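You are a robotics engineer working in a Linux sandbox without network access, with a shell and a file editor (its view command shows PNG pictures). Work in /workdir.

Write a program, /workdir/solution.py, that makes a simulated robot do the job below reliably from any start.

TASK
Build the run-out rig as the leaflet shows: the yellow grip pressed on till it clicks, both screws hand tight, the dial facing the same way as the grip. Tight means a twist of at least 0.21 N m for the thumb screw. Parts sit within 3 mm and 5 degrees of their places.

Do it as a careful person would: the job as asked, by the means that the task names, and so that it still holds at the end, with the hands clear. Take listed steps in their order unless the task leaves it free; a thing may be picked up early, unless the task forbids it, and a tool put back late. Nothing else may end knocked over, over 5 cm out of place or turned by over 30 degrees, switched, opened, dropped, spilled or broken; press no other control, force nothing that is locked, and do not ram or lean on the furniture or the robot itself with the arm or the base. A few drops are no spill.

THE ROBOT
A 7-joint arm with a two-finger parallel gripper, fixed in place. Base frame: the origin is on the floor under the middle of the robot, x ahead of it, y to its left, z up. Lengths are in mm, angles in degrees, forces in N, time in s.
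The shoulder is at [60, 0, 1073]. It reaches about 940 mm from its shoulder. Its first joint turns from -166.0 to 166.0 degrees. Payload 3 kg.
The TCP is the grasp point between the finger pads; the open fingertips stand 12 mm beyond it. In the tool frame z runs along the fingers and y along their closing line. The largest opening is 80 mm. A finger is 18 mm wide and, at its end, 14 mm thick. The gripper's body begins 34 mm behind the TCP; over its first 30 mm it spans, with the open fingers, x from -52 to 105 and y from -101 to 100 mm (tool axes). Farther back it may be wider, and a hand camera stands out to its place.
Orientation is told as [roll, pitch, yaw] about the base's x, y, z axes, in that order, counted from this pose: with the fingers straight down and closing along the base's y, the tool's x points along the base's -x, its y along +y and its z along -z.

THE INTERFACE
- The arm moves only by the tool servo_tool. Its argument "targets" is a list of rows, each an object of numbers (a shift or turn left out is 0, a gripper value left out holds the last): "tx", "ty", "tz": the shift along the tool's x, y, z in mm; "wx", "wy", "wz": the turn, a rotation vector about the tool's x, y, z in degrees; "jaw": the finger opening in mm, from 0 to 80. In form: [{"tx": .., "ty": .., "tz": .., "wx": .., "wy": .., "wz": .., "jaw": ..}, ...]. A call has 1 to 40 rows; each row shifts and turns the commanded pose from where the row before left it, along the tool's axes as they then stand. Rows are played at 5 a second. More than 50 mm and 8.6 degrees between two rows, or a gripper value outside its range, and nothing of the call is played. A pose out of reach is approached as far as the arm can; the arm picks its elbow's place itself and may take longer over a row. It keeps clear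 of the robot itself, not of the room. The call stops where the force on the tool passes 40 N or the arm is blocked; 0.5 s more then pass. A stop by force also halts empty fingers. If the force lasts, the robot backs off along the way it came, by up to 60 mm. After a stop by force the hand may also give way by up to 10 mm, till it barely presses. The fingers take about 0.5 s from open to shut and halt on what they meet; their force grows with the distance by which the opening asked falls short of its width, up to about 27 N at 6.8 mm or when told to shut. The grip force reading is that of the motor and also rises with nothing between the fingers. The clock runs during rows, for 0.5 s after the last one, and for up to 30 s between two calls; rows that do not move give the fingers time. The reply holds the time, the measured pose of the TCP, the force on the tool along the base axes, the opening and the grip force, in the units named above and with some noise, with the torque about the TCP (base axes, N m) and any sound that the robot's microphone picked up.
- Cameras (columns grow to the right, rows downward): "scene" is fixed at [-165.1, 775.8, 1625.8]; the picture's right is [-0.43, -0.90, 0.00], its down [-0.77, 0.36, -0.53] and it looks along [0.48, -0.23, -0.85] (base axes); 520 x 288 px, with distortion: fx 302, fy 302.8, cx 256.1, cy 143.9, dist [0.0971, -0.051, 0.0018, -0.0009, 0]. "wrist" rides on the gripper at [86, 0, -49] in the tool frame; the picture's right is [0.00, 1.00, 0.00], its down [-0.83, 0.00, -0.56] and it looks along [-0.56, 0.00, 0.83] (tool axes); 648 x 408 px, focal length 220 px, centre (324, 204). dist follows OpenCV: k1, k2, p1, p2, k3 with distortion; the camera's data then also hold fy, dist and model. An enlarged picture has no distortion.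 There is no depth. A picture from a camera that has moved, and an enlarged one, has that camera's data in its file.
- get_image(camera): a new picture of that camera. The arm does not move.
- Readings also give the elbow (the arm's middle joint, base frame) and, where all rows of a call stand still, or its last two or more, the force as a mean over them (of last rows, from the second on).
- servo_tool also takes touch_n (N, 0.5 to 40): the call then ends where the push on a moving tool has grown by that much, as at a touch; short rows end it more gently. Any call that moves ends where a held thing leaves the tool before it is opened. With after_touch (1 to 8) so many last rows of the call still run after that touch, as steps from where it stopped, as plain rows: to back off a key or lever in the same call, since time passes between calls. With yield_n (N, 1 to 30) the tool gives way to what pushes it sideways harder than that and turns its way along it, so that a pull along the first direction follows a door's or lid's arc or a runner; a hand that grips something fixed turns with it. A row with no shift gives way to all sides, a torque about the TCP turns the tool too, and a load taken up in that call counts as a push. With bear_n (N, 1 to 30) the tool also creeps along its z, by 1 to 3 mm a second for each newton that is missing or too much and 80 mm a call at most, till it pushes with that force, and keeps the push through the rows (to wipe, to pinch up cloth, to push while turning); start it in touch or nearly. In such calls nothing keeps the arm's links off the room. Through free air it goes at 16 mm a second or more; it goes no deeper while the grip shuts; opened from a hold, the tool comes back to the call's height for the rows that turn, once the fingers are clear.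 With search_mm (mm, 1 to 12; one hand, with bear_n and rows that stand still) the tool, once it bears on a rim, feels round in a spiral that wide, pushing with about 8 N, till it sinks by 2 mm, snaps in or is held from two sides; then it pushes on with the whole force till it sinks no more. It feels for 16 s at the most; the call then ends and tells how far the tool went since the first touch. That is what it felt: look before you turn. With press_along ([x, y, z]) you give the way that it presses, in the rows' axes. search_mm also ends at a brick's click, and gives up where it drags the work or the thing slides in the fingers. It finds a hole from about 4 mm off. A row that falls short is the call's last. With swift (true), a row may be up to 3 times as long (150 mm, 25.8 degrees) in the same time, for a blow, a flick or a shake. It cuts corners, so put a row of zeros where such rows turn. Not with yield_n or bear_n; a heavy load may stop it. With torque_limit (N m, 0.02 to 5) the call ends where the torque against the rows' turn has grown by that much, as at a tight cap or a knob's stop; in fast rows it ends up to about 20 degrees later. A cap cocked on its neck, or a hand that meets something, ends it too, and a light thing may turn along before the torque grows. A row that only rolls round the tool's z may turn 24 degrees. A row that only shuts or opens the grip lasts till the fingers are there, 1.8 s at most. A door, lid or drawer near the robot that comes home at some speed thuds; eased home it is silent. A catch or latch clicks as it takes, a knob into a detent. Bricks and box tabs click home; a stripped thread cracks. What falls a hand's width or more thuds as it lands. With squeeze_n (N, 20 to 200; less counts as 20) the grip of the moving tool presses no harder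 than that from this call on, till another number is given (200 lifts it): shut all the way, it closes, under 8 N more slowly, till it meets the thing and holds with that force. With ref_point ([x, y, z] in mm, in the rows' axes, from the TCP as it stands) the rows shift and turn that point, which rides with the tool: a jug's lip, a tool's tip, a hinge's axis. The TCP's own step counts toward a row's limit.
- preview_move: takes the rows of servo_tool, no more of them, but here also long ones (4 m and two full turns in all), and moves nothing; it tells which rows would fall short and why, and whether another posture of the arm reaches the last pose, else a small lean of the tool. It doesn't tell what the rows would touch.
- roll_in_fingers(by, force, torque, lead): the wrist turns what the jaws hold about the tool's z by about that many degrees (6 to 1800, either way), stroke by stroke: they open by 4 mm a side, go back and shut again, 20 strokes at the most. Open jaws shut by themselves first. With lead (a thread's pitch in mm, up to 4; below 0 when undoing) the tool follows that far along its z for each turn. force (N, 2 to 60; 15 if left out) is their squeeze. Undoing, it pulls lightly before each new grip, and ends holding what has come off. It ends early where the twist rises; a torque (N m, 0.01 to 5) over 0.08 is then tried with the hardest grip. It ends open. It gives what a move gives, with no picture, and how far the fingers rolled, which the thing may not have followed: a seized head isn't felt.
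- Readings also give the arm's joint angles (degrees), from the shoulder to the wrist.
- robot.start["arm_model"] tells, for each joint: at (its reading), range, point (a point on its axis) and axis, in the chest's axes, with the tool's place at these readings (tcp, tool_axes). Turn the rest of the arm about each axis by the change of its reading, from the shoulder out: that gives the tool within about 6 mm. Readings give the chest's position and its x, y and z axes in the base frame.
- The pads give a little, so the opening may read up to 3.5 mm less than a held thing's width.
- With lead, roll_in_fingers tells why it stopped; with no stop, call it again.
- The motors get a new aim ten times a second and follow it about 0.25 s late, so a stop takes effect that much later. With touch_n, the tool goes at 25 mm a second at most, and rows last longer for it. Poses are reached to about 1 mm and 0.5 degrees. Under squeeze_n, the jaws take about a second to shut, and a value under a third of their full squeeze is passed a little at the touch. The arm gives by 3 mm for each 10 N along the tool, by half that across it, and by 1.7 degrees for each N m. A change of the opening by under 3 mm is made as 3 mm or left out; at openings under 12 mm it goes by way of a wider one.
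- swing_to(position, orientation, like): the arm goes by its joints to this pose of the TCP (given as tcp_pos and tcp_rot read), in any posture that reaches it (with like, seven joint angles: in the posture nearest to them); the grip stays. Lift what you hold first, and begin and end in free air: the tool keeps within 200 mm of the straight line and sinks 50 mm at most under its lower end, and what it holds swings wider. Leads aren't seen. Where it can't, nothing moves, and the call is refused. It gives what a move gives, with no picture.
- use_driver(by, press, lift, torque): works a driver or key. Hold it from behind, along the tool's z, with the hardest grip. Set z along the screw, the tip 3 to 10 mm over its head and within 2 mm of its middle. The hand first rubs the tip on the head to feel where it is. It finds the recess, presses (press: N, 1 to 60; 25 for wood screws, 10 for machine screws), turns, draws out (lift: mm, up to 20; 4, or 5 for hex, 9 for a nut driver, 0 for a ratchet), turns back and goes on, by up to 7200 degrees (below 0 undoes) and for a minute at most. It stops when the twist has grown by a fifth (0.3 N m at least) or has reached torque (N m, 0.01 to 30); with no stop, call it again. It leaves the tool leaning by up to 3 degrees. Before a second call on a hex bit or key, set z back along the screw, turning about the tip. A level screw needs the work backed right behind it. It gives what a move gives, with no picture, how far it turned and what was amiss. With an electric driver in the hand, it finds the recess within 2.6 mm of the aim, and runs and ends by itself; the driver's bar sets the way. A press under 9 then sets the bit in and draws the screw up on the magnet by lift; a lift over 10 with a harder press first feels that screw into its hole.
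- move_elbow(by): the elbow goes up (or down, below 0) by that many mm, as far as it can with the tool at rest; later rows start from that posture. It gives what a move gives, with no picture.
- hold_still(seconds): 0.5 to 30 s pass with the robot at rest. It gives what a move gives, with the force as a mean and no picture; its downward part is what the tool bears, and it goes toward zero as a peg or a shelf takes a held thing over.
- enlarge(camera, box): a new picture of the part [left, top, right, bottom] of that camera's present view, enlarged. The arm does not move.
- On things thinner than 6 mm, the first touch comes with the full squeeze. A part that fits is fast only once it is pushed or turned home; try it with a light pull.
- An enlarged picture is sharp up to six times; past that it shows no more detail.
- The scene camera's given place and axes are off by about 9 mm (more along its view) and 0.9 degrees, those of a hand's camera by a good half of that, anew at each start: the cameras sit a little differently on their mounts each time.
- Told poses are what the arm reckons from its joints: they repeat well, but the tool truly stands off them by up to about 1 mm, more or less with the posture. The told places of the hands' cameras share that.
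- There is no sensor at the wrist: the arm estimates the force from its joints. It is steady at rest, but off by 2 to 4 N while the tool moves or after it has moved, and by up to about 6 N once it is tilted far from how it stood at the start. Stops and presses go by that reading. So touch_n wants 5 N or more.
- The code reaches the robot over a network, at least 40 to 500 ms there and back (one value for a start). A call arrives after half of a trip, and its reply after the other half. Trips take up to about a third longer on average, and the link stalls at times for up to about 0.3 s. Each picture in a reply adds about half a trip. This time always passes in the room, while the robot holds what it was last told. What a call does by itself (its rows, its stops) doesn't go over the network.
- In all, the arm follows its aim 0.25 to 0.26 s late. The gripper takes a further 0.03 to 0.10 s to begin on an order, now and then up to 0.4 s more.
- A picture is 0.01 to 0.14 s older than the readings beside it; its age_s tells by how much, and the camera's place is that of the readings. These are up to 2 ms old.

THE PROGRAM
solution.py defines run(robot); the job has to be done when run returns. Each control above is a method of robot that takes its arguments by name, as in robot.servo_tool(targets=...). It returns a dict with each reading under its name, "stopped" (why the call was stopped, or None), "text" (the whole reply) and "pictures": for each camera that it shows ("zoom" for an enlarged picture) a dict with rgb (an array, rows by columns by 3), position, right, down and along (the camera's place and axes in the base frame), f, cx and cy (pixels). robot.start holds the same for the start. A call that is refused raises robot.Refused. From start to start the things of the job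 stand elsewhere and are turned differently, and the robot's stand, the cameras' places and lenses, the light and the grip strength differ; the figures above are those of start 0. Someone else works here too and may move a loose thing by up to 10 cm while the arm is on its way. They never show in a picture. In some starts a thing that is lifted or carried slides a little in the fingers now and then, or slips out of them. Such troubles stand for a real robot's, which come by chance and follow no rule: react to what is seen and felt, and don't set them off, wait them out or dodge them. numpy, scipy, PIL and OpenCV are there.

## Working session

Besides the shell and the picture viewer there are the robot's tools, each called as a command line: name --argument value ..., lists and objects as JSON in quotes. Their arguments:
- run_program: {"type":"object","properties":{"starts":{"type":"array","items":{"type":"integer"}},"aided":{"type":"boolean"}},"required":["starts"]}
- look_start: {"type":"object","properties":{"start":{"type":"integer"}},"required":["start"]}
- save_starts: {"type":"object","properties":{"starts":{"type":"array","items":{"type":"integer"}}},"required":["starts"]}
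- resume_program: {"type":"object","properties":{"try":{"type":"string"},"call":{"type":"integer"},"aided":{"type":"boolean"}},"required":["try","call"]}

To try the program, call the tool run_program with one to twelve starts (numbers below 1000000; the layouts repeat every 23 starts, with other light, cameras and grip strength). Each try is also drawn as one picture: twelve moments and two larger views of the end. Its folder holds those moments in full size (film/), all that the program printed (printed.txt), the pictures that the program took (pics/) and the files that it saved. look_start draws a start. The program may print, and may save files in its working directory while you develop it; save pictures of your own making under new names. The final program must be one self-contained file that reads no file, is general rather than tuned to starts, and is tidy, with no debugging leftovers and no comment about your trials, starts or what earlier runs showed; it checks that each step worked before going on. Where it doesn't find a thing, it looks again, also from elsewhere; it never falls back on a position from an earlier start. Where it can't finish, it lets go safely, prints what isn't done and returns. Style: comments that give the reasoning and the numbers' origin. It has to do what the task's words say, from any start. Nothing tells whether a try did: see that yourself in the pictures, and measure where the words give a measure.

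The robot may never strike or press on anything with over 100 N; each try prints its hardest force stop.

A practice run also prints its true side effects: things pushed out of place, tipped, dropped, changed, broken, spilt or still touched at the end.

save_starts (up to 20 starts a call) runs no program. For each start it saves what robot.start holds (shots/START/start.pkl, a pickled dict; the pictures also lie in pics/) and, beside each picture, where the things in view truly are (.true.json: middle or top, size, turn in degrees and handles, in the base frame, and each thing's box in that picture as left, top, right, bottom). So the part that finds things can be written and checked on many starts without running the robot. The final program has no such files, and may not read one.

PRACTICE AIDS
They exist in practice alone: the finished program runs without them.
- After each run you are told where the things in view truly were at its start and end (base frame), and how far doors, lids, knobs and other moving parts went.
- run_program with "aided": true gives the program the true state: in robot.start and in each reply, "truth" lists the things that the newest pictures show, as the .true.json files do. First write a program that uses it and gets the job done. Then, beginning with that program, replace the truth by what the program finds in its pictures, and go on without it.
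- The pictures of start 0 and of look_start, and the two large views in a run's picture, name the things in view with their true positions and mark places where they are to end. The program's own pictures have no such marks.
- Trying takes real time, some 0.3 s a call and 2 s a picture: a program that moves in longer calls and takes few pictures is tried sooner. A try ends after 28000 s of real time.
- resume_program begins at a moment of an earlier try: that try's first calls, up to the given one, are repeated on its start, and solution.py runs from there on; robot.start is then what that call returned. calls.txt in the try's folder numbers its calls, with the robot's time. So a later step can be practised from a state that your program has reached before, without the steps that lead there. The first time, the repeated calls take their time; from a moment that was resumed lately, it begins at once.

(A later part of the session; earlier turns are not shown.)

run_program --starts '[0,1,2,26,4,5,6,7,8,32]' --aided true

```text
start 0: the program ran to its end; ended at 34 s after 29 calls; force stops 0; side effects: none; picture: runs/010_start0/film.png
truly, at the start (base frame, mm): rig base middle [479.0, 578.0, 754.0], turned 156.0 degrees; vee block middle [236.0, 809.0, 756.0], turned -143.0 degrees; vee block middle [299.0, 545.0, 756.0], turned -167.0 degrees; end stop middle [69.0, 725.0, 759.0], turned -34.0 degrees; test bar middle [286.0, 875.0, 818.0], turned -46.0 degrees; bridge pillar middle [135.0, 517.0, 769.0], turned -151.0 degrees; bridge pillar middle [285.0, 465.0, 769.0], turned 123.0 degrees; gauge bridge middle [552.0, 294.0, 746.0], turned 136.0 degrees; brass bush middle [307.0, 429.0, 751.0], turned -70.0 degrees; dial gauge middle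 [416.0, 367.0, 750.0], turned 80.0 degrees; turning grip middle [343.0, 688.0, 749.0], turned 160.0 degrees; thumb screw middle [677.0, 507.0, 749.0], turned 120.0 degrees; thumb screw middle [584.0, 387.0, 749.0], turned -63.0 degrees
truly, at the end (base frame, mm): rig base middle [479.0, 578.0, 754.0], turned 156.0 degrees; vee block middle [236.0, 809.0, 756.0], turned -143.0 degrees; vee block middle [299.0, 545.0, 756.0], turned -167.0 degrees; end stop middle [69.0, 725.0, 759.0], turned -34.0 degrees; test bar middle [286.0, 875.0, 818.0], turned -46.0 degrees; bridge pillar middle [135.0, 517.0, 769.0], turned -151.0 degrees; bridge pillar middle [285.0, 465.0, 769.0], turned 123.0 degrees; gauge bridge middle [552.0, 294.0, 746.0], turned 136.0 degrees; brass bush middle [307.0, 429.0, 751.0], turned -70.0 degrees; dial gauge middle [416.0, 367.0, 750.0], turned 80.0 degrees; turning grip middle [343.0, 688.0, 749.0], turned 160.0 degrees; leaflet middle [584.0, 826.0, 873.0], turned -50.0 degrees; pillar block middle [339.0, 822.0, 755.0], turned -46.0 degrees
[[0.1, 0.7, 1.1, 0.2, -0.0, 0.3], [0.1, -0.4, 0.4, 0.2, -0.0, -0.2], [-0.4, -0.1, -1.0, -0.2, 0.2, -0.2], [0.6, 0.5, 0.8, 0.1, -0.4, -0.2], [-0.5, 0.2, -0.8, -0.2, 0.2, 0.3]]

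start 1: the program ran to its end; ended at 29 s after 29 calls; force stops 0; side effects: none; picture: runs/010_start1/film.png
truly, at the start (base frame, mm): rig base middle [486.0, 433.0, 754.0], turned 132.0 degrees; vee block middle [296.0, 386.0, 756.0], turned -30.0 degrees; vee block middle [223.0, 690.0, 756.0], turned 1.0 degrees; end stop middle [191.0, 441.0, 759.0], turned -95.0 degrees; test bar middle [187.0, 603.0, 818.0], turned -39.0 degrees; bridge pillar middle [349.0, 390.0, 769.0], turned -145.0 degrees; bridge pillar middle [541.0, 541.0, 769.0], turned 148.0 degrees; gauge bridge middle [450.0, 199.0, 746.0], turned -7.0 degrees; brass bush middle [304.0, 595.0, 751.0], turned 2.0 degrees; dial gauge middle [571.0, 278.0, 750.0], turned 68.0 degrees; turning grip middle [385.0, 637.0, 749.0], turned 20.0 degrees; thumb screw middle [378.0, 346.0, 749.0], turned -118.0 degrees; thumb screw middle [786.0, 290.0, 749.0], turned 81.0 degrees
truly, at the end (base frame, mm): rig base middle [486.0, 433.0, 754.0], turned 132.0 degrees; vee block middle [296.0, 386.0, 756.0], turned -30.0 degrees; vee block middle [223.0, 690.0, 756.0], turned 1.0 degrees; end stop middle [191.0, 441.0, 759.0], turned -95.0 degrees; test bar middle [187.0, 603.0, 818.0], turned -39.0 degrees; bridge pillar middle [349.0, 390.0, 769.0], turned -145.0 degrees; bridge pillar middle [541.0, 541.0, 769.0], turned 148.0 degrees; gauge bridge middle [450.0, 199.0, 746.0], turned -7.0 degrees; brass bush middle [304.0, 595.0, 751.0], turned 2.0 degrees; turning grip middle [385.0, 637.0, 749.0], turned 20.0 degrees; thumb screw middle [378.0, 346.0, 749.0], turned -118.0 degrees; pillar block middle [245.0, 555.0, 755.0], turned -39.0 degrees; leaflet middle [621.0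, 730.0, 873.0], turned -53.0 degrees
[[0.1, 0.8, -0.4, 0.1, 0.0, -0.1], [0.1, -0.2, 0.4, 0.3, 0.0, -0.1], [0.3, -0.2, -0.1, 0.3, 0.0, -0.1], [-0.3, 0.4, 0.1, -0.4, -0.3, -0.1], [-0.1, 0.2, 0.2, -0.2, 0.2, 0.4]]

start 2: the program ran to its end; ended at 39 s after 29 calls; force stops 0; side effects: none; picture: runs/010_start2/film.png
truly, at the start (base frame, mm): rig base middle [406.0, 513.0, 754.0], turned 131.0 degrees; vee block middle [102.0, 579.0, 756.0], turned 35.0 degrees; vee block middle [51.0, 545.0, 756.0], turned 4.0 degrees; end stop middle [144.0, 516.0, 759.0], turned 171.0 degrees; test bar middle [173.0, 684.0, 818.0], turned -35.0 degrees; bridge pillar middle [4.0, 519.0, 769.0], turned -152.0 degrees; bridge pillar middle [254.0, 452.0, 769.0], turned -102.0 degrees; gauge bridge middle [189.0, 370.0, 746.0], turned -56.0 degrees; brass bush middle [196.0, 803.0, 751.0], turned 73.0 degrees; dial gauge middle [424.0, 194.0, 750.0], turned 98.0 degrees; turning grip middle [336.0, 391.0, 749.0], turned -52.0 degrees; thumb screw middle [373.0, 664.0, 749.0], turned -96.0 degrees; thumb screw middle [466.0, 330.0, 749.0], turned -132.0 degrees; pillar block middle [234.0, 641.0, 755.0], turned -35.0 degrees; dial block middle [567.0, 334.0, 761.0], turned -45.0 degrees; leaflet middle [580.0, 707.0, 873.0], turned -47.0 degrees
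truly, at the end (base frame, mm): rig base middle [406.0, 513.0, 754.0], turned 131.0 degrees; vee block middle [102.0, 579.0, 756.0], turned 35.0 degrees; vee block middle [51.0, 545.0, 756.0], turned 4.0 degrees; end stop middle [144.0, 516.0, 759.0], turned 171.0 degrees; test bar middle [173.0, 684.0, 818.0], turned -35.0 degrees; bridge pillar middle [4.0, 519.0, 769.0], turned -152.0 degrees; bridge pillar middle [254.0, 452.0, 769.0], turned -102.0 degrees; gauge bridge middle [189.0, 370.0, 746.0], turned -56.0 degrees; brass bush middle [196.0, 803.0, 751.0], turned 73.0 degrees; dial gauge middle [424.0, 194.0, 750.0], turned 98.0 degrees; turning grip middle [336.0, 391.0, 749.0], turned -52.0 degrees; thumb screw middle [373.0, 664.0, 749.0], turned -96.0 degrees; thumb screw middle [466.0, 330.0, 749.0], turned -132.0 degrees; pillar block middle [234.0, 641.0, 755.0], turned -35.0 degrees; dial block middle [567.0, 334.0, 761.0], turned -45.0 degrees; leaflet middle [580.0, 707.0, 873.0], turned -47.0 degrees
[[-1.2, -0.6, 0.5, 0.1, 0.1, -0.0], [1.2, 0.1, 0.3, -0.0, 0.1, -0.0], [-0.7, -0.3, -0.8, -0.0, 0.1, -0.0], [-0.1, 0.9, 0.4, 0.1, -0.3, -0.0], [1.0, -0.7, -0.2, -0.0, 0.1, -0.0]]

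start 26: the program ran to its end; ended at 32 s after 29 calls; force stops 0; side effects: none; picture: runs/010_start26/film.png
truly, at the start (base frame, mm): rig base middle [474.0, 87.0, 754.0], turned 1.0 degrees; vee block middle [386.0, -58.0, 756.0], turned -37.0 degrees; vee block middle [323.0, 303.0, 756.0], turned 165.0 degrees; end stop middle [649.0, 322.0, 759.0], turned -169.0 degrees; test bar middle [566.0, 369.0, 818.0], turned -102.0 degrees; bridge pillar middle [404.0, 462.0, 769.0], turned -79.0 degrees; bridge pillar middle [464.0, 351.0, 769.0], turned 158.0 degrees; gauge bridge middle [390.0, -117.0, 746.0], turned -6.0 degrees; brass bush middle [419.0, 380.0, 751.0], turned -49.0 degrees; dial gauge middle [663.0, -232.0, 750.0], turned 69.0 degrees; turning grip middle [348.0, 96.0, 749.0], turned -168.0 degrees; thumb screw middle [606.0, 31.0, 749.0], turned 159.0 degrees; thumb screw middle [625.0, -280.0, 749.0], turned -127.0 degrees; pillar block middle [551.0, 295.0, 755.0], turned -102.0 degrees; leaflet middle [800.0, 97.0, 873.0], turned -95.0 degrees
truly, at the end (base frame, mm): rig base middle [474.0, 87.0, 754.0], turned 1.0 degrees; vee block middle [386.0, -58.0, 756.0], turned -37.0 degrees; vee block middle [323.0, 303.0, 756.0], turned 165.0 degrees; end stop middle [649.0, 322.0, 759.0], turned -169.0 degrees; test bar middle [566.0, 369.0, 818.0], turned -102.0 degrees; bridge pillar middle [404.0, 462.0, 769.0], turned -79.0 degrees; bridge pillar middle [464.0, 351.0, 769.0], turned 158.0 degrees; gauge bridge middle [390.0, -117.0, 746.0], turned -6.0 degrees; brass bush middle [419.0, 380.0, 751.0], turned -49.0 degrees; dial gauge middle [663.0, -232.0, 750.0], turned 69.0 degrees; turning grip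 middle [348.0, 96.0, 749.0], turned -168.0 degrees; thumb screw middle [606.0, 31.0, 749.0], turned 159.0 degrees; thumb screw middle [625.0, -280.0, 749.0], turned -127.0 degrees; pillar block middle [551.0, 295.0, 755.0], turned -102.0 degrees; dial block middle [536.0, -215.0, 761.0], turned -90.0 degrees; leaflet middle [800.0, 97.0, 873.0], turned -95.0 degrees
[[-0.2, -0.3, -0.4, -0.0, 0.1, -0.1], [-0.2, 0.5, 0.3, 0.0, 0.0, 0.0], [-0.2, 0.3, 0.1, 0.0, 0.0, 0.0], [0.5, -0.3, -0.4, -0.0, 0.1, 0.0], [-0.5, 0.1, 0.2, 0.0, 0.0, 0.0]]

start 4: the program ran to its end; ended at 33 s after 29 calls; force stops 0; side effects: none; picture: runs/010_start4/film.png
truly, at the start (base frame, mm): rig base middle [215.0, 526.0, 754.0], turned -146.0 degrees; vee block middle [359.0, 341.0, 756.0], turned -20.0 degrees; vee block middle [-149.0, 719.0, 756.0], turned -21.0 degrees; end stop middle [32.0, 599.0, 759.0], turned -123.0 degrees; test bar middle [47.0, 797.0, 818.0], turned -45.0 degrees; bridge pillar middle [216.0, 718.0, 769.0], turned -18.0 degrees; bridge pillar middle [18.0, 658.0, 769.0], turned 91.0 degrees; gauge bridge middle [69.0, 480.0, 746.0], turned 141.0 degrees; brass bush middle [348.0, 607.0, 751.0], turned -155.0 degrees; dial gauge middle [609.0, 405.0, 750.0], turned -54.0 degrees; turning grip middle [176.0, 770.0, 749.0], turned 58.0 degrees; thumb screw middle [230.0, 268.0, 749.0], turned -45.0 degrees; thumb screw middle [433.0, 469.0, 749.0], turned 15.0 degrees; pillar block middle [100.0, 744.0, 755.0], turned -45.0 degrees
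truly, at the end (base frame, mm): rig base middle [215.0, 526.0, 754.0], turned -146.0 degrees; vee block middle [-149.0, 719.0, 756.0], turned -21.0 degrees; end stop middle [32.0, 599.0, 759.0], turned -123.0 degrees; test bar middle [47.0, 797.0, 818.0], turned -45.0 degrees; bridge pillar middle [216.0, 718.0, 769.0], turned -18.0 degrees; bridge pillar middle [18.0, 658.0, 769.0], turned 91.0 degrees; gauge bridge middle [69.0, 480.0, 746.0], turned 141.0 degrees; brass bush middle [348.0, 607.0, 751.0], turned -155.0 degrees; dial gauge middle [609.0, 405.0, 750.0], turned -54.0 degrees; turning grip middle [176.0, 770.0, 749.0], turned 58.0 degrees; thumb screw middle [433.0, 469.0, 749.0], turned 15.0 degrees; pillar block middle [100.0, 744.0, 755.0], turned -45.0 degrees; dial block middle [434.0, 384.0, 761.0], turned -52.0 degrees; leaflet middle [406.0, 796.0, 873.0], turned -49.0 degrees
[[-0.7, 0.4, -0.2, 0.2, -0.2, 0.0], [0.7, -0.1, 0.0, 0.3, 0.3, -0.1], [-0.3, 0.1, 0.2, -0.2, -0.1, -0.1], [0.5, -0.2, -0.1, -0.3, -0.1, -0.1], [0.0, -0.4, 0.1, 0.2, 0.4, 0.0]]

start 5: the program ran to its end; ended at 33 s after 29 calls; force stops 0; side effects: none; picture: runs/010_start5/film.png
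truly, at the start (base frame, mm): rig base middle [500.0, 183.0, 754.0], turned 178.0 degrees; vee block middle [510.0, 384.0, 756.0], turned 168.0 degrees; vee block middle [572.0, 341.0, 756.0], turned 80.0 degrees; end stop middle [741.0, 254.0, 759.0], turned 128.0 degrees; test bar middle [722.0, 491.0, 818.0], turned -108.0 degrees; bridge pillar middle [592.0, 468.0, 769.0], turned -16.0 degrees; bridge pillar middle [489.0, 532.0, 769.0], turned -44.0 degrees; gauge bridge middle [450.0, -157.0, 746.0], turned -75.0 degrees; brass bush middle [372.0, 460.0, 751.0], turned 28.0 degrees; dial gauge middle [676.0, 148.0, 750.0], turned -66.0 degrees; turning grip middle [668.0, 233.0, 749.0], turned 168.0 degrees; thumb screw middle [473.0, 13.0, 749.0], turned 28.0 degrees; thumb screw middle [580.0, -278.0, 749.0], turned -97.0 degrees; pillar block middle [700.0, 420.0, 755.0], turned -108.0 degrees
truly, at the end (base frame, mm): rig base middle [500.0, 183.0, 754.0], turned 178.0 degrees; vee block middle [510.0, 384.0, 756.0], turned 168.0 degrees; vee block middle [572.0, 341.0, 756.0], turned 80.0 degrees; end stop middle [741.0, 254.0, 759.0], turned 128.0 degrees; test bar middle [722.0, 491.0, 818.0], turned -108.0 degrees; bridge pillar middle [489.0, 532.0, 769.0], turned -44.0 degrees; gauge bridge middle [450.0, -157.0, 746.0], turned -75.0 degrees; brass bush middle [372.0, 460.0, 751.0], turned 28.0 degrees; dial gauge middle [676.0, 148.0, 750.0], turned -66.0 degrees; turning grip middle [668.0, 233.0, 749.0], turned 168.0 degrees; thumb screw middle [473.0, 13.0, 749.0], turned 28.0 degrees; thumb screw middle [580.0, -278.0, 749.0], turned -97.0 degrees; pillar block middle [700.0, 420.0, 755.0], turned -108.0 degrees; dial block middle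 [637.0, -115.0, 761.0], turned -90.0 degrees; leaflet middle [902.0, 148.0, 873.0], turned -83.0 degrees
[[0.9, 0.1, 0.1, -0.1, -0.2, -0.1], [-0.1, -0.4, 0.1, -0.1, -0.2, -0.1], [0.2, 0.7, -0.7, 0.1, 0.4, 0.4], [-0.6, -0.6, 0.2, -0.1, -0.2, -0.2], [-0.2, 0.7, 0.5, -0.1, -0.2, -0.1]]

start 6: the program ran to its end; ended at 35 s after 29 calls; force stops 0; side effects: none; picture: runs/010_start6/film.png
truly, at the start (base frame, mm): rig base middle [395.0, 460.0, 754.0], turned -135.0 degrees; vee block middle [218.0, 534.0, 756.0], turned 147.0 degrees; vee block middle [42.0, 541.0, 756.0], turned -16.0 degrees; end stop middle [246.0, 399.0, 759.0], turned -61.0 degrees; test bar middle [275.0, 740.0, 818.0], turned -55.0 degrees; bridge pillar middle [511.0, 518.0, 769.0], turned -117.0 degrees; bridge pillar middle [564.0, 477.0, 769.0], turned 124.0 degrees; gauge bridge middle [534.0, 103.0, 746.0], turned 95.0 degrees; brass bush middle [159.0, 596.0, 751.0], turned -133.0 degrees; dial gauge middle [674.0, 231.0, 750.0], turned -48.0 degrees; turning grip middle [414.0, 278.0, 749.0], turned 120.0 degrees; thumb screw middle [528.0, 336.0, 749.0], turned 180.0 degrees; thumb screw middle [354.0, 189.0, 749.0], turned 138.0 degrees; pillar block middle [318.0, 679.0, 755.0], turned -55.0 degrees
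truly, at the end (base frame, mm): rig base middle [395.0, 460.0, 754.0], turned -135.0 degrees; vee block middle [218.0, 534.0, 756.0], turned 147.0 degrees; vee block middle [42.0, 541.0, 756.0], turned -16.0 degrees; end stop middle [246.0, 399.0, 759.0], turned -61.0 degrees; test bar middle [275.0, 740.0, 818.0], turned -55.0 degrees; bridge pillar middle [511.0, 518.0, 769.0], turned -117.0 degrees; bridge pillar middle [564.0, 477.0, 769.0], turned 124.0 degrees; gauge bridge middle [534.0, 103.0, 746.0], turned 95.0 degrees; brass bush middle [159.0, 596.0, 751.0], turned -133.0 degrees; dial gauge middle [674.0, 231.0, 750.0], turned -48.0 degrees; turning grip middle [414.0, 278.0, 749.0], turned 120.0 degrees; thumb screw middle [528.0, 336.0, 749.0], turned 180.0 degrees; thumb screw middle [354.0, 189.0, 749.0], turned 138.0 degrees; dial block middle [531.0, 280.0, 761.0], turned -39.0 degrees; pillar block middle [318.0, 679.0, 755.0], turned -55.0 degrees; leaflet middle [566.0, 680.0, 873.0], turned -43.0 degrees
[[-0.9, 1.3, 0.2, -0.1, -0.1, -0.1], [1.4, -0.7, -0.5, -0.1, 0.3, 0.4], [-1.0, 0.2, 0.4, -0.0, -0.2, -0.1], [0.2, 0.1, -0.1, -0.0, -0.2, -0.1], [0.2, -0.2, -0.5, 0.4, 0.5, -0.1]]

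start 7: the program ran to its end; ended at 30 s after 29 calls; force stops 0; side effects: none; picture: runs/010_start7/film.png
truly, at the start (base frame, mm): rig base middle [389.0, 421.0, 754.0], turned -70.0 degrees; vee block middle [294.0, 521.0, 756.0], turned -26.0 degrees; vee block middle [69.0, 641.0, 756.0], turned -85.0 degrees; end stop middle [351.0, 607.0, 759.0], turned 38.0 degrees; test bar middle [206.0, 751.0, 818.0], turned -35.0 degrees; bridge pillar middle [384.0, 752.0, 769.0], turned 179.0 degrees; bridge pillar middle [69.0, 778.0, 769.0], turned 173.0 degrees; gauge bridge middle [518.0, 279.0, 746.0], turned -20.0 degrees; brass bush middle [502.0, 536.0, 751.0], turned 22.0 degrees; dial gauge middle [707.0, 471.0, 750.0], turned 48.0 degrees; turning grip middle [205.0, 843.0, 749.0], turned 149.0 degrees; thumb screw middle [623.0, 339.0, 749.0], turned -45.0 degrees; thumb screw middle [428.0, 640.0, 749.0], turned 29.0 degrees; dial block middle [638.0, 405.0, 761.0], turned -45.0 degrees
truly, at the end (base frame, mm): rig base middle [389.0, 421.0, 754.0], turned -70.0 degrees; vee block middle [294.0, 521.0, 756.0], turned -26.0 degrees; vee block middle [69.0, 641.0, 756.0], turned -85.0 degrees; end stop middle [351.0, 607.0, 759.0], turned 38.0 degrees; test bar middle [206.0, 751.0, 818.0], turned -35.0 degrees; bridge pillar middle [384.0, 752.0, 769.0], turned 179.0 degrees; bridge pillar middle [69.0, 778.0, 769.0], turned 173.0 degrees; brass bush middle [502.0, 536.0, 751.0], turned 22.0 degrees; dial gauge middle [707.0, 471.0, 750.0], turned 48.0 degrees; turning grip middle [205.0, 843.0, 749.0], turned 149.0 degrees; thumb screw middle [428.0, 640.0, 749.0], turned 29.0 degrees; dial block middle [638.0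, 405.0, 761.0], turned -45.0 degrees; pillar block middle [268.0, 708.0, 755.0], turned -35.0 degrees; leaflet middle [566.0, 793.0, 873.0], turned -36.0 degrees
[[-0.3, 0.3, 0.2, 0.1, 0.2, -0.1], [0.6, -0.9, -0.7, -0.1, -0.3, -0.1], [-0.1, 0.3, 0.3, -0.3, 0.1, 0.3], [0.1, 0.0, -0.2, 0.2, -0.0, -0.2], [0.2, 0.6, -0.3, -0.2, 0.2, -0.1]]

start 8: the program ran to its end; ended at 43 s after 29 calls; force stops 0; side effects: none; picture: runs/010_start8/film.png
truly, at the start (base frame, mm): rig base middle [368.0, 431.0, 754.0], turned 63.0 degrees; vee block middle [87.0, 527.0, 756.0], turned 123.0 degrees; vee block middle [391.0, 619.0, 756.0], turned -41.0 degrees; end stop middle [141.0, 637.0, 759.0], turned -10.0 degrees; test bar middle [161.0, 731.0, 818.0], turned -23.0 degrees; bridge pillar middle [44.0, 782.0, 769.0], turned 41.0 degrees; bridge pillar middle [180.0, 418.0, 769.0], turned -147.0 degrees; gauge bridge middle [499.0, 214.0, 746.0], turned -75.0 degrees; brass bush middle [59.0, 476.0, 751.0], turned -44.0 degrees; dial gauge middle [672.0, 252.0, 750.0], turned -165.0 degrees; turning grip middle [172.0, 577.0, 749.0], turned 22.0 degrees; thumb screw middle [294.0, 280.0, 749.0], turned -92.0 degrees; thumb screw middle [620.0, 394.0, 749.0], turned 114.0 degrees; pillar block middle [231.0, 702.0, 755.0], turned -23.0 degrees
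truly, at the end (base frame, mm): rig base middle [368.0, 431.0, 754.0], turned 63.0 degrees; vee block middle [87.0, 527.0, 756.0], turned 123.0 degrees; vee block middle [391.0, 619.0, 756.0], turned -41.0 degrees; end stop middle [141.0, 637.0, 759.0], turned -10.0 degrees; test bar middle [161.0, 731.0, 818.0], turned -23.0 degrees; bridge pillar middle [44.0, 782.0, 769.0], turned 41.0 degrees; bridge pillar middle [180.0, 418.0, 769.0], turned -147.0 degrees; gauge bridge middle [499.0, 214.0, 746.0], turned -75.0 degrees; brass bush middle [59.0, 476.0, 751.0], turned -44.0 degrees; dial gauge middle [672.0, 252.0, 750.0], turned -165.0 degrees; turning grip middle [172.0, 577.0, 749.0], turned 22.0 degrees; thumb screw middle [294.0, 280.0, 749.0], turned -92.0 degrees; dial block middle [567.0, 334.0, 761.0], turned -45.0 degrees; pillar block middle [231.0, 702.0, 755.0], turned -23.0 degrees; leaflet middle [526.0, 710.0, 873.0], turned -36.0 degrees
[[-0.6, 0.8, 0.5, 0.3, 0.0, 0.0], [0.9, -0.7, -0.7, -0.3, -0.0, 0.0], [-0.3, 0.4, 0.7, 0.3, 0.0, -0.1], [-0.1, 0.0, -0.7, -0.3, -0.0, -0.1], [-0.2, -0.4, -0.5, 0.3, 0.0, 0.0]]

start 32: the program ran to its end; ended at 31 s after 29 calls; force stops 0; side effects: none; picture: runs/010_start32/film.png
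truly, at the start (base frame, mm): rig base middle [444.0, 554.0, 754.0], turned 31.0 degrees; vee block middle [78.0, 685.0, 756.0], turned -25.0 degrees; vee block middle [141.0, 522.0, 756.0], turned 80.0 degrees; end stop middle [192.0, 560.0, 759.0], turned 155.0 degrees; test bar middle [192.0, 735.0, 818.0], turned -28.0 degrees; bridge pillar middle [265.0, 432.0, 769.0], turned -80.0 degrees; bridge pillar middle [322.0, 475.0, 749.0], turned -161.0 degrees; gauge bridge middle [357.0, 377.0, 746.0], turned 120.0 degrees; brass bush middle [412.0, 711.0, 751.0], turned 179.0 degrees; dial gauge middle [505.0, 301.0, 750.0], turned -126.0 degrees; turning grip middle [-48.0, 683.0, 749.0], turned -6.0 degrees; thumb screw middle [453.0, 197.0, 749.0], turned 85.0 degrees; thumb screw middle [695.0, 375.0, 749.0], turned -56.0 degrees; dial block middle [602.0, 369.0, 761.0], turned -45.0 degrees
truly, at the end (base frame, mm): rig base middle [444.0, 554.0, 754.0], turned 31.0 degrees; vee block middle [78.0, 685.0, 756.0], turned -25.0 degrees; vee block middle [141.0, 522.0, 756.0], turned 80.0 degrees; end stop middle [192.0, 560.0, 759.0], turned 155.0 degrees; test bar middle [192.0, 735.0, 818.0], turned -28.0 degrees; bridge pillar middle [265.0, 432.0, 769.0], turned -80.0 degrees; bridge pillar middle [322.0, 475.0, 749.0], turned -161.0 degrees; gauge bridge middle [357.0, 377.0, 746.0], turned 120.0 degrees; brass bush middle [412.0, 711.0, 751.0], turned 179.0 degrees; dial gauge middle [505.0, 301.0, 750.0], turned -126.0 degrees; turning grip middle [-48.0, 683.0, 749.0], turned -6.0 degrees; thumb screw middle [453.0, 197.0, 749.0], turned 85.0 degrees; pillar block middle [258.0, 700.0, 755.0], turned -28.0 degrees; leaflet middle [523.0, 831.0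, 873.0], turned -39.0 degrees
[[-0.6, 0.5, 0.2, 0.1, -0.1, -0.3], [0.0, 0.1, 0.5, 0.1, -0.1, 0.3], [-0.1, -0.4, -0.4, 0.0, 0.0, -0.2], [-0.1, -0.2, -0.1, 0.0, 0.0, -0.2], [0.1, 0.3, 0.4, 0.1, 0.0, 0.3]]
```

run_program --starts '[10,11,12,13,14,15,16,17]' --aided true

```text
start 10: the program ran to its end; ended at 31 s after 29 calls; force stops 0; side effects: none; picture: runs/011_start10/film.png
truly, at the start (base frame, mm): rig base middle [527.0, 533.0, 754.0], turned -142.0 degrees; vee block middle [348.0, 552.0, 756.0], turned -12.0 degrees; vee block middle [185.0, 730.0, 756.0], turned 141.0 degrees; end stop middle [140.0, 700.0, 759.0], turned 83.0 degrees; test bar middle [316.0, 721.0, 818.0], turned -46.0 degrees; bridge pillar middle [435.0, 740.0, 769.0], turned -146.0 degrees; bridge pillar middle [257.0, 825.0, 769.0], turned -110.0 degrees; gauge bridge middle [360.0, 385.0, 746.0], turned 132.0 degrees; brass bush middle [443.0, 397.0, 751.0], turned 111.0 degrees; dial gauge middle [726.0, 399.0, 750.0], turned -117.0 degrees; turning grip middle [317.0, 625.0, 749.0], turned -48.0 degrees; thumb screw middle [552.0, 299.0, 749.0], turned -113.0 degrees; thumb screw middle [639.0, 152.0, 749.0], turned -159.0 degrees; dial block middle [709.0, 334.0, 761.0], turned -45.0 degrees
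truly, at the end (base frame, mm): rig base middle [527.0, 533.0, 754.0], turned -142.0 degrees; vee block middle [348.0, 552.0, 756.0], turned -12.0 degrees; vee block middle [185.0, 730.0, 756.0], turned 141.0 degrees; end stop middle [140.0, 700.0, 759.0], turned 83.0 degrees; test bar middle [316.0, 721.0, 818.0], turned -46.0 degrees; bridge pillar middle [435.0, 740.0, 769.0], turned -146.0 degrees; bridge pillar middle [257.0, 825.0, 769.0], turned -110.0 degrees; gauge bridge middle [360.0, 385.0, 746.0], turned 132.0 degrees; brass bush middle [443.0, 397.0, 751.0], turned 111.0 degrees; dial gauge middle [726.0, 399.0, 750.0], turned -117.0 degrees; turning grip middle [317.0, 625.0, 749.0], turned -48.0 degrees; thumb screw middle [552.0, 299.0, 749.0], turned -113.0 degrees; thumb screw middle [639.0, 152.0, 749.0], turned -159.0 degrees; pillar block middle [368.0, 667.0, 755.0], turned -46.0 degrees; leaflet middle [657.0, 727.0, 873.0], turned -45.0 degrees; dial block middle [709.0, 334.0, 761.0], turned -45.0 degrees
[[-0.4, -0.4, 0.8, 0.0, 0.0, -0.1], [-0.6, 0.1, -0.6, 0.0, 0.0, -0.1], [0.5, 0.0, 0.3, 0.0, 0.0, -0.1], [0.2, -0.2, -0.4, 0.0, 0.0, -0.1], [-0.8, -0.4, -0.1, 0.0, 0.0, -0.1]]

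start 11: the program ran to its end; ended at 33 s after 29 calls; force stops 0; side effects: none; picture: runs/011_start11/film.png
truly, at the start (base frame, mm): rig base middle [352.0, 370.0, 754.0], turned 130.0 degrees; vee block middle [173.0, 507.0, 756.0], turned 76.0 degrees; vee block middle [57.0, 537.0, 756.0], turned 155.0 degrees; end stop middle [306.0, 523.0, 759.0], turned 172.0 degrees; test bar middle [273.0, 688.0, 818.0], turned -55.0 degrees; bridge pillar middle [143.0, 627.0, 769.0], turned -117.0 degrees; bridge pillar middle [372.0, 679.0, 769.0], turned 160.0 degrees; gauge bridge middle [661.0, 54.0, 746.0], turned -133.0 degrees; brass bush middle [271.0, 564.0, 751.0], turned -119.0 degrees; dial gauge middle [533.0, 289.0, 750.0], turned 134.0 degrees; turning grip middle [226.0, 317.0, 749.0], turned -42.0 degrees; thumb screw middle [642.0, 403.0, 749.0], turned 64.0 degrees; thumb screw middle [511.0, 79.0, 749.0], turned -42.0 degrees; dial block middle [673.0, 228.0, 761.0], turned -45.0 degrees
truly, at the end (base frame, mm): rig base middle [352.0, 370.0, 754.0], turned 130.0 degrees; vee block middle [173.0, 507.0, 756.0], turned 76.0 degrees; vee block middle [57.0, 537.0, 756.0], turned 155.0 degrees; end stop middle [306.0, 523.0, 759.0], turned 172.0 degrees; test bar middle [273.0, 688.0, 818.0], turned -55.0 degrees; bridge pillar middle [143.0, 627.0, 769.0], turned -117.0 degrees; bridge pillar middle [372.0, 679.0, 769.0], turned 160.0 degrees; gauge bridge middle [661.0, 54.0, 746.0], turned -133.0 degrees; brass bush middle [271.0, 564.0, 751.0], turned -119.0 degrees; turning grip middle [226.0, 317.0, 749.0], turned -42.0 degrees; thumb screw middle [511.0, 79.0, 749.0], turned -42.0 degrees; pillar block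 middle [316.0, 627.0, 755.0], turned -55.0 degrees; leaflet middle [638.0, 640.0, 873.0], turned -50.0 degrees
[[0.3, 0.6, 0.5, 0.4, -0.2, 0.3], [-0.7, -0.9, -0.1, -0.1, -0.1, -0.2], [0.2, 0.6, 0.2, -0.1, -0.1, -0.2], [0.1, -0.3, -0.1, -0.1, 0.4, 0.3], [-0.5, -0.1, -0.4, -0.1, -0.1, 0.1]]

start 12: the program ran to its end; ended at 33 s after 29 calls; force stops 0; side effects: none; picture: runs/011_start12/film.png
truly, at the start (base frame, mm): rig base middle [350.0, 463.0, 754.0], turned -156.0 degrees; vee block middle [135.0, 851.0, 756.0], turned -158.0 degrees; vee block middle [25.0, 621.0, 756.0], turned -160.0 degrees; end stop middle [160.0, 587.0, 759.0], turned 139.0 degrees; test bar middle [210.0, 798.0, 818.0], turned -51.0 degrees; bridge pillar middle [142.0, 524.0, 769.0], turned 53.0 degrees; bridge pillar middle [388.0, 610.0, 769.0], turned -7.0 degrees; gauge bridge middle [683.0, 432.0, 746.0], turned -48.0 degrees; brass bush middle [211.0, 687.0, 751.0], turned 100.0 degrees; dial gauge middle [437.0, 234.0, 750.0], turned -82.0 degrees; turning grip middle [82.0, 553.0, 749.0], turned 70.0 degrees; thumb screw middle [498.0, 560.0, 749.0], turned 39.0 degrees; thumb screw middle [547.0, 515.0, 749.0], turned 170.0 degrees; pillar block middle [257.0, 739.0, 755.0], turned -51.0 degrees
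truly, at the end (base frame, mm): rig base middle [350.0, 463.0, 754.0], turned -156.0 degrees; vee block middle [135.0, 851.0, 756.0], turned -158.0 degrees; vee block middle [25.0, 621.0, 756.0], turned -160.0 degrees; end stop middle [160.0, 587.0, 759.0], turned 139.0 degrees; test bar middle [210.0, 798.0, 818.0], turned -51.0 degrees; bridge pillar middle [142.0, 524.0, 769.0], turned 53.0 degrees; bridge pillar middle [388.0, 610.0, 769.0], turned -7.0 degrees; gauge bridge middle [683.0, 432.0, 746.0], turned -48.0 degrees; brass bush middle [211.0, 687.0, 751.0], turned 100.0 degrees; dial gauge middle [437.0, 234.0, 750.0], turned -82.0 degrees; turning grip middle [82.0, 553.0, 749.0], turned 70.0 degrees; thumb screw middle [498.0, 560.0, 749.0], turned 39.0 degrees; thumb screw middle [547.0, 515.0, 749.0], turned 170.0 degrees; pillar block middle [257.0, 739.0, 755.0], turned -51.0 degrees; dial block middle [638.0, 334.0, 761.0], turned -45.0 degrees; leaflet middle [581.0, 761.0, 873.0], turned -40.0 degrees
[[-0.9, 0.2, -0.7, -0.1, 0.1, -0.4], [1.1, 0.6, 0.0, 0.0, 0.0, 0.1], [-0.5, -0.8, 0.7, 0.0, 0.0, 0.1], [0.3, 0.5, -0.8, 0.1, 0.1, 0.1], [-0.1, -0.3, 0.4, 0.0, 0.0, 0.1]]

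start 13: the program ran to its end; ended at 33 s after 29 calls; force stops 0; side effects: none; picture: runs/011_start13/film.png
truly, at the start (base frame, mm): rig base middle [428.0, 250.0, 754.0], turned 0.0 degrees; vee block middle [392.0, 463.0, 756.0], turned 165.0 degrees; vee block middle [465.0, 427.0, 756.0], turned 86.0 degrees; end stop middle [345.0, 566.0, 759.0], turned 73.0 degrees; test bar middle [540.0, 566.0, 818.0], turned -91.0 degrees; bridge pillar middle [448.0, 531.0, 769.0], turned 8.0 degrees; bridge pillar middle [624.0, 548.0, 769.0], turned 124.0 degrees; gauge bridge middle [415.0, -26.0, 746.0], turned -169.0 degrees; brass bush middle [534.0, 647.0, 751.0], turned 78.0 degrees; dial gauge middle [637.0, 178.0, 750.0], turned -51.0 degrees; turning grip middle [634.0, 454.0, 749.0], turned -55.0 degrees; thumb screw middle [298.0, 69.0, 749.0], turned -168.0 degrees; thumb screw middle [571.0, -148.0, 749.0], turned 179.0 degrees; pillar block middle [539.0, 491.0, 755.0], turned -91.0 degrees
truly, at the end (base frame, mm): rig base middle [428.0, 250.0, 754.0], turned 0.0 degrees; vee block middle [392.0, 463.0, 756.0], turned 165.0 degrees; vee block middle [465.0, 427.0, 756.0], turned 86.0 degrees; end stop middle [345.0, 566.0, 759.0], turned 73.0 degrees; test bar middle [540.0, 566.0, 818.0], turned -91.0 degrees; bridge pillar middle [448.0, 531.0, 769.0], turned 8.0 degrees; bridge pillar middle [624.0, 548.0, 769.0], turned 124.0 degrees; gauge bridge middle [415.0, -26.0, 746.0], turned -169.0 degrees; brass bush middle [534.0, 647.0, 751.0], turned 78.0 degrees; dial gauge middle [637.0, 178.0, 750.0], turned -51.0 degrees; turning grip middle [634.0, 454.0, 749.0], turned -55.0 degrees; thumb screw middle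 [298.0, 69.0, 749.0], turned -168.0 degrees; pillar block middle [539.0, 491.0, 755.0], turned -91.0 degrees; leaflet middle [800.0, 198.0, 873.0], turned -92.0 degrees
[[0.7, -0.1, -0.2, -0.2, -0.2, 0.0], [-0.5, -0.2, 0.1, 0.2, 0.1, 0.0], [-0.2, 0.1, 0.2, -0.2, -0.3, 0.0], [0.3, -0.6, -0.5, 0.2, 0.1, 0.1], [0.1, 0.6, 0.1, 0.2, 0.1, 0.0]]

start 14: the program ran to its end; ended at 32 s after 29 calls; force stops 0; side effects: none; picture: runs/011_start14/film.png
truly, at the start (base frame, mm): rig base middle [573.0, 415.0, 754.0], turned 44.0 degrees; vee block middle [186.0, 446.0, 756.0], turned -148.0 degrees; vee block middle [445.0, 486.0, 756.0], turned 113.0 degrees; end stop middle [105.0, 520.0, 759.0], turned 105.0 degrees; test bar middle [380.0, 656.0, 818.0], turned -42.0 degrees; bridge pillar middle [478.0, 267.0, 769.0], turned 40.0 degrees; bridge pillar middle [249.0, 649.0, 769.0], turned -33.0 degrees; gauge bridge middle [519.0, 239.0, 746.0], turned -163.0 degrees; brass bush middle [170.0, 614.0, 751.0], turned -165.0 degrees; dial gauge middle [772.0, 339.0, 750.0], turned 86.0 degrees; turning grip middle [82.0, 610.0, 749.0], turned 56.0 degrees; thumb screw middle [837.0, 181.0, 749.0], turned 70.0 degrees; thumb screw middle [669.0, 178.0, 749.0], turned -56.0 degrees; dial block middle [717.0, 283.0, 761.0], turned -43.0 degrees; pillar block middle [435.0, 605.0, 755.0], turned -42.0 degrees
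truly, at the end (base frame, mm): rig base middle [573.0, 415.0, 754.0], turned 44.0 degrees; vee block middle [186.0, 446.0, 756.0], turned -148.0 degrees; vee block middle [445.0, 486.0, 756.0], turned 113.0 degrees; end stop middle [105.0, 520.0, 759.0], turned 105.0 degrees; test bar middle [380.0, 656.0, 818.0], turned -42.0 degrees; bridge pillar middle [478.0, 267.0, 769.0], turned 40.0 degrees; bridge pillar middle [249.0, 649.0, 769.0], turned -33.0 degrees; gauge bridge middle [519.0, 239.0, 746.0], turned -163.0 degrees; brass bush middle [170.0, 614.0, 751.0], turned -165.0 degrees; turning grip middle [82.0, 610.0, 749.0], turned 56.0 degrees; thumb screw middle [669.0, 178.0, 749.0], turned -56.0 degrees; dial block middle [717.0, 283.0, 761.0], turned -43.0 degrees; pillar block middle [435.0, 605.0, 755.0], turned -42.0 degrees; leaflet middle [781.0, 576.0, 873.0], turned -41.0 degrees
[[0.1, 1.3, 0.5, 0.0, 0.3, -0.1], [-0.8, -0.8, 0.0, 0.0, 0.1, 0.3], [0.5, 0.1, -0.2, 0.0, 0.1, -0.2], [0.5, 0.2, -0.6, -0.2, -0.3, -0.2], [-0.2, -0.5, 0.5, 0.0, 0.1, 0.3]]

start 15: the program ran to its end; ended at 36 s after 29 calls; force stops 0; side effects: none; picture: runs/011_start15/film.png
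truly, at the start (base frame, mm): rig base middle [310.0, 347.0, 754.0], turned 131.0 degrees; vee block middle [176.0, 513.0, 756.0], turned 88.0 degrees; vee block middle [32.0, 473.0, 756.0], turned 79.0 degrees; end stop middle [195.0, 445.0, 759.0], turned -65.0 degrees; test bar middle [158.0, 632.0, 818.0], turned -42.0 degrees; bridge pillar middle [364.0, 441.0, 769.0], turned 36.0 degrees; bridge pillar middle [118.0, 360.0, 769.0], turned 94.0 degrees; gauge bridge middle [458.0, 311.0, 746.0], turned 54.0 degrees; brass bush middle [346.0, 600.0, 751.0], turned 158.0 degrees; dial gauge middle [667.0, 344.0, 750.0], turned -177.0 degrees; turning grip middle [406.0, 168.0, 749.0], turned -117.0 degrees; thumb screw middle [504.0, 410.0, 749.0], turned -140.0 degrees; thumb screw middle [688.0, 287.0, 749.0], turned -162.0 degrees; pillar block middle [214.0, 582.0, 755.0], turned -42.0 degrees
truly, at the end (base frame, mm): rig base middle [310.0, 347.0, 754.0], turned 131.0 degrees; vee block middle [176.0, 513.0, 756.0], turned 88.0 degrees; vee block middle [32.0, 473.0, 756.0], turned 79.0 degrees; end stop middle [195.0, 445.0, 759.0], turned -65.0 degrees; test bar middle [158.0, 632.0, 818.0], turned -42.0 degrees; bridge pillar middle [364.0, 441.0, 769.0], turned 36.0 degrees; bridge pillar middle [118.0, 360.0, 769.0], turned 94.0 degrees; gauge bridge middle [458.0, 311.0, 746.0], turned 54.0 degrees; brass bush middle [346.0, 600.0, 751.0], turned 158.0 degrees; dial gauge middle [667.0, 344.0, 750.0], turned -177.0 degrees; turning grip middle [406.0, 168.0, 749.0], turned -117.0 degrees; thumb screw middle [504.0, 410.0, 749.0], turned -140.0 degrees; thumb screw middle [688.0, 287.0, 749.0], turned -162.0 degrees; pillar block middle [214.0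, 582.0, 755.0], turned -42.0 degrees; dial block middle [602.0, 228.0, 761.0], turned -45.0 degrees; leaflet middle [528.0, 630.0, 873.0], turned -47.0 degrees
[[0.4, -0.3, 0.0, -0.1, -0.2, -0.3], [-0.1, -0.2, -0.1, -0.1, -0.2, 0.2], [-0.1, 0.7, -0.1, 0.2, 0.5, 0.2], [-0.1, -0.2, 0.5, -0.1, -0.2, -0.3], [0.0, -0.2, -0.3, -0.1, -0.2, 0.2]]

start 16: the program ran to its end; ended at 46 s after 29 calls; force stops 0; side effects: none; picture: runs/011_start16/film.png
truly, at the start (base frame, mm): rig base middle [595.0, 58.0, 754.0], turned -6.0 degrees; vee block middle [529.0, 257.0, 756.0], turned 3.0 degrees; vee block middle [819.0, 114.0, 756.0], turned 7.0 degrees; end stop middle [728.0, 144.0, 759.0], turned 47.0 degrees; test bar middle [703.0, 423.0, 818.0], turned -82.0 degrees; bridge pillar middle [635.0, 335.0, 769.0], turned 158.0 degrees; bridge pillar middle [806.0, 411.0, 769.0], turned 102.0 degrees; gauge bridge middle [772.0, 36.0, 746.0], turned -15.0 degrees; brass bush middle [815.0, 32.0, 763.0], turned -129.0 degrees; dial gauge middle [474.0, -125.0, 750.0], turned 78.0 degrees; turning grip middle [547.0, 426.0, 749.0], turned 73.0 degrees; thumb screw middle [820.0, -115.0, 749.0], turned 1.0 degrees; thumb screw middle [641.0, -305.0, 749.0], turned 100.0 degrees; dial block middle [670.0, -187.0, 761.0], turned -111.0 degrees
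truly, at the end (base frame, mm): rig base middle [595.0, 58.0, 754.0], turned -6.0 degrees; vee block middle [529.0, 257.0, 756.0], turned 3.0 degrees; vee block middle [819.0, 114.0, 756.0], turned 7.0 degrees; end stop middle [728.0, 144.0, 759.0], turned 47.0 degrees; test bar middle [703.0, 423.0, 818.0], turned -82.0 degrees; bridge pillar middle [635.0, 335.0, 769.0], turned 158.0 degrees; bridge pillar middle [806.0, 411.0, 769.0], turned 102.0 degrees; gauge bridge middle [772.0, 36.0, 746.0], turned -15.0 degrees; brass bush middle [815.0, 32.0, 763.0], turned -129.0 degrees; dial gauge middle [474.0, -125.0, 750.0], turned 78.0 degrees; turning grip middle [547.0, 426.0, 749.0], turned 73.0 degrees; pillar block middle [713.0, 348.0, 755.0], turned -82.0 degrees; leaflet middle [971.0, 90.0, 873.0], turned -87.0 degrees
[[0.7, 0.2, 0.3, -0.0, 0.1, 0.0], [-0.3, 0.0, -0.7, -0.0, 0.1, 0.0], [0.8, 0.1, 0.7, -0.0, 0.1, 0.0], [-0.9, -0.8, -0.6, 0.3, -0.3, 0.0], [0.2, 0.2, 0.5, -0.4, -0.2, 0.0]]

start 17: the program ran to its end; ended at 36 s after 29 calls; force stops 0; side effects: none; picture: runs/011_start17/film.png
truly, at the start (base frame, mm): rig base middle [586.0, 21.0, 754.0], turned -62.0 degrees; vee block middle [529.0, 414.0, 756.0], turned -40.0 degrees; vee block middle [624.0, 375.0, 756.0], turned -155.0 degrees; end stop middle [594.0, 200.0, 759.0], turned 154.0 degrees; test bar middle [697.0, 412.0, 818.0], turned -88.0 degrees; bridge pillar middle [662.0, 151.0, 769.0], turned -80.0 degrees; bridge pillar middle [424.0, 262.0, 769.0], turned 61.0 degrees; gauge bridge middle [502.0, -168.0, 746.0], turned -42.0 degrees; brass bush middle [759.0, -101.0, 751.0], turned 173.0 degrees; dial gauge middle [541.0, -303.0, 750.0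], turned -148.0 degrees; turning grip middle [606.0, 308.0, 749.0], turned -149.0 degrees; thumb screw middle [804.0, -1.0, 749.0], turned -12.0 degrees; thumb screw middle [448.0, 25.0, 749.0], turned 22.0 degrees; dial block middle [687.0, -215.0, 761.0], turned -90.0 degrees
truly, at the end (base frame, mm): rig base middle [586.0, 21.0, 754.0], turned -62.0 degrees; vee block middle [529.0, 414.0, 756.0], turned -40.0 degrees; vee block middle [624.0, 375.0, 756.0], turned -155.0 degrees; end stop middle [594.0, 200.0, 759.0], turned 154.0 degrees; test bar middle [697.0, 412.0, 818.0], turned -88.0 degrees; bridge pillar middle [662.0, 151.0, 769.0], turned -80.0 degrees; bridge pillar middle [424.0, 262.0, 769.0], turned 61.0 degrees; gauge bridge middle [502.0, -168.0, 746.0], turned -42.0 degrees; brass bush middle [759.0, -101.0, 751.0], turned 173.0 degrees; turning grip middle [606.0, 308.0, 749.0], turned -149.0 degrees; thumb screw middle [804.0, -1.0, 749.0], turned -12.0 degrees; thumb screw middle [448.0, 25.0, 749.0], turned 22.0 degrees; pillar block middle [700.0, 337.0, 755.0], turned -88.0 degrees; leaflet middle [949.0, 80.0, 873.0], turned -92.0 degrees
[[0.2, 0.5, -0.1, -0.0, 0.2, 0.0], [0.3, 0.5, -0.3, -0.0, 0.2, 0.0], [-0.9, -0.4, -0.3, 0.0, -0.4, 0.0], [0.7, -0.7, 0.2, -0.0, 0.2, 0.0], [0.5, 1.0, 0.6, -0.0, 0.1, 0.0]]
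```

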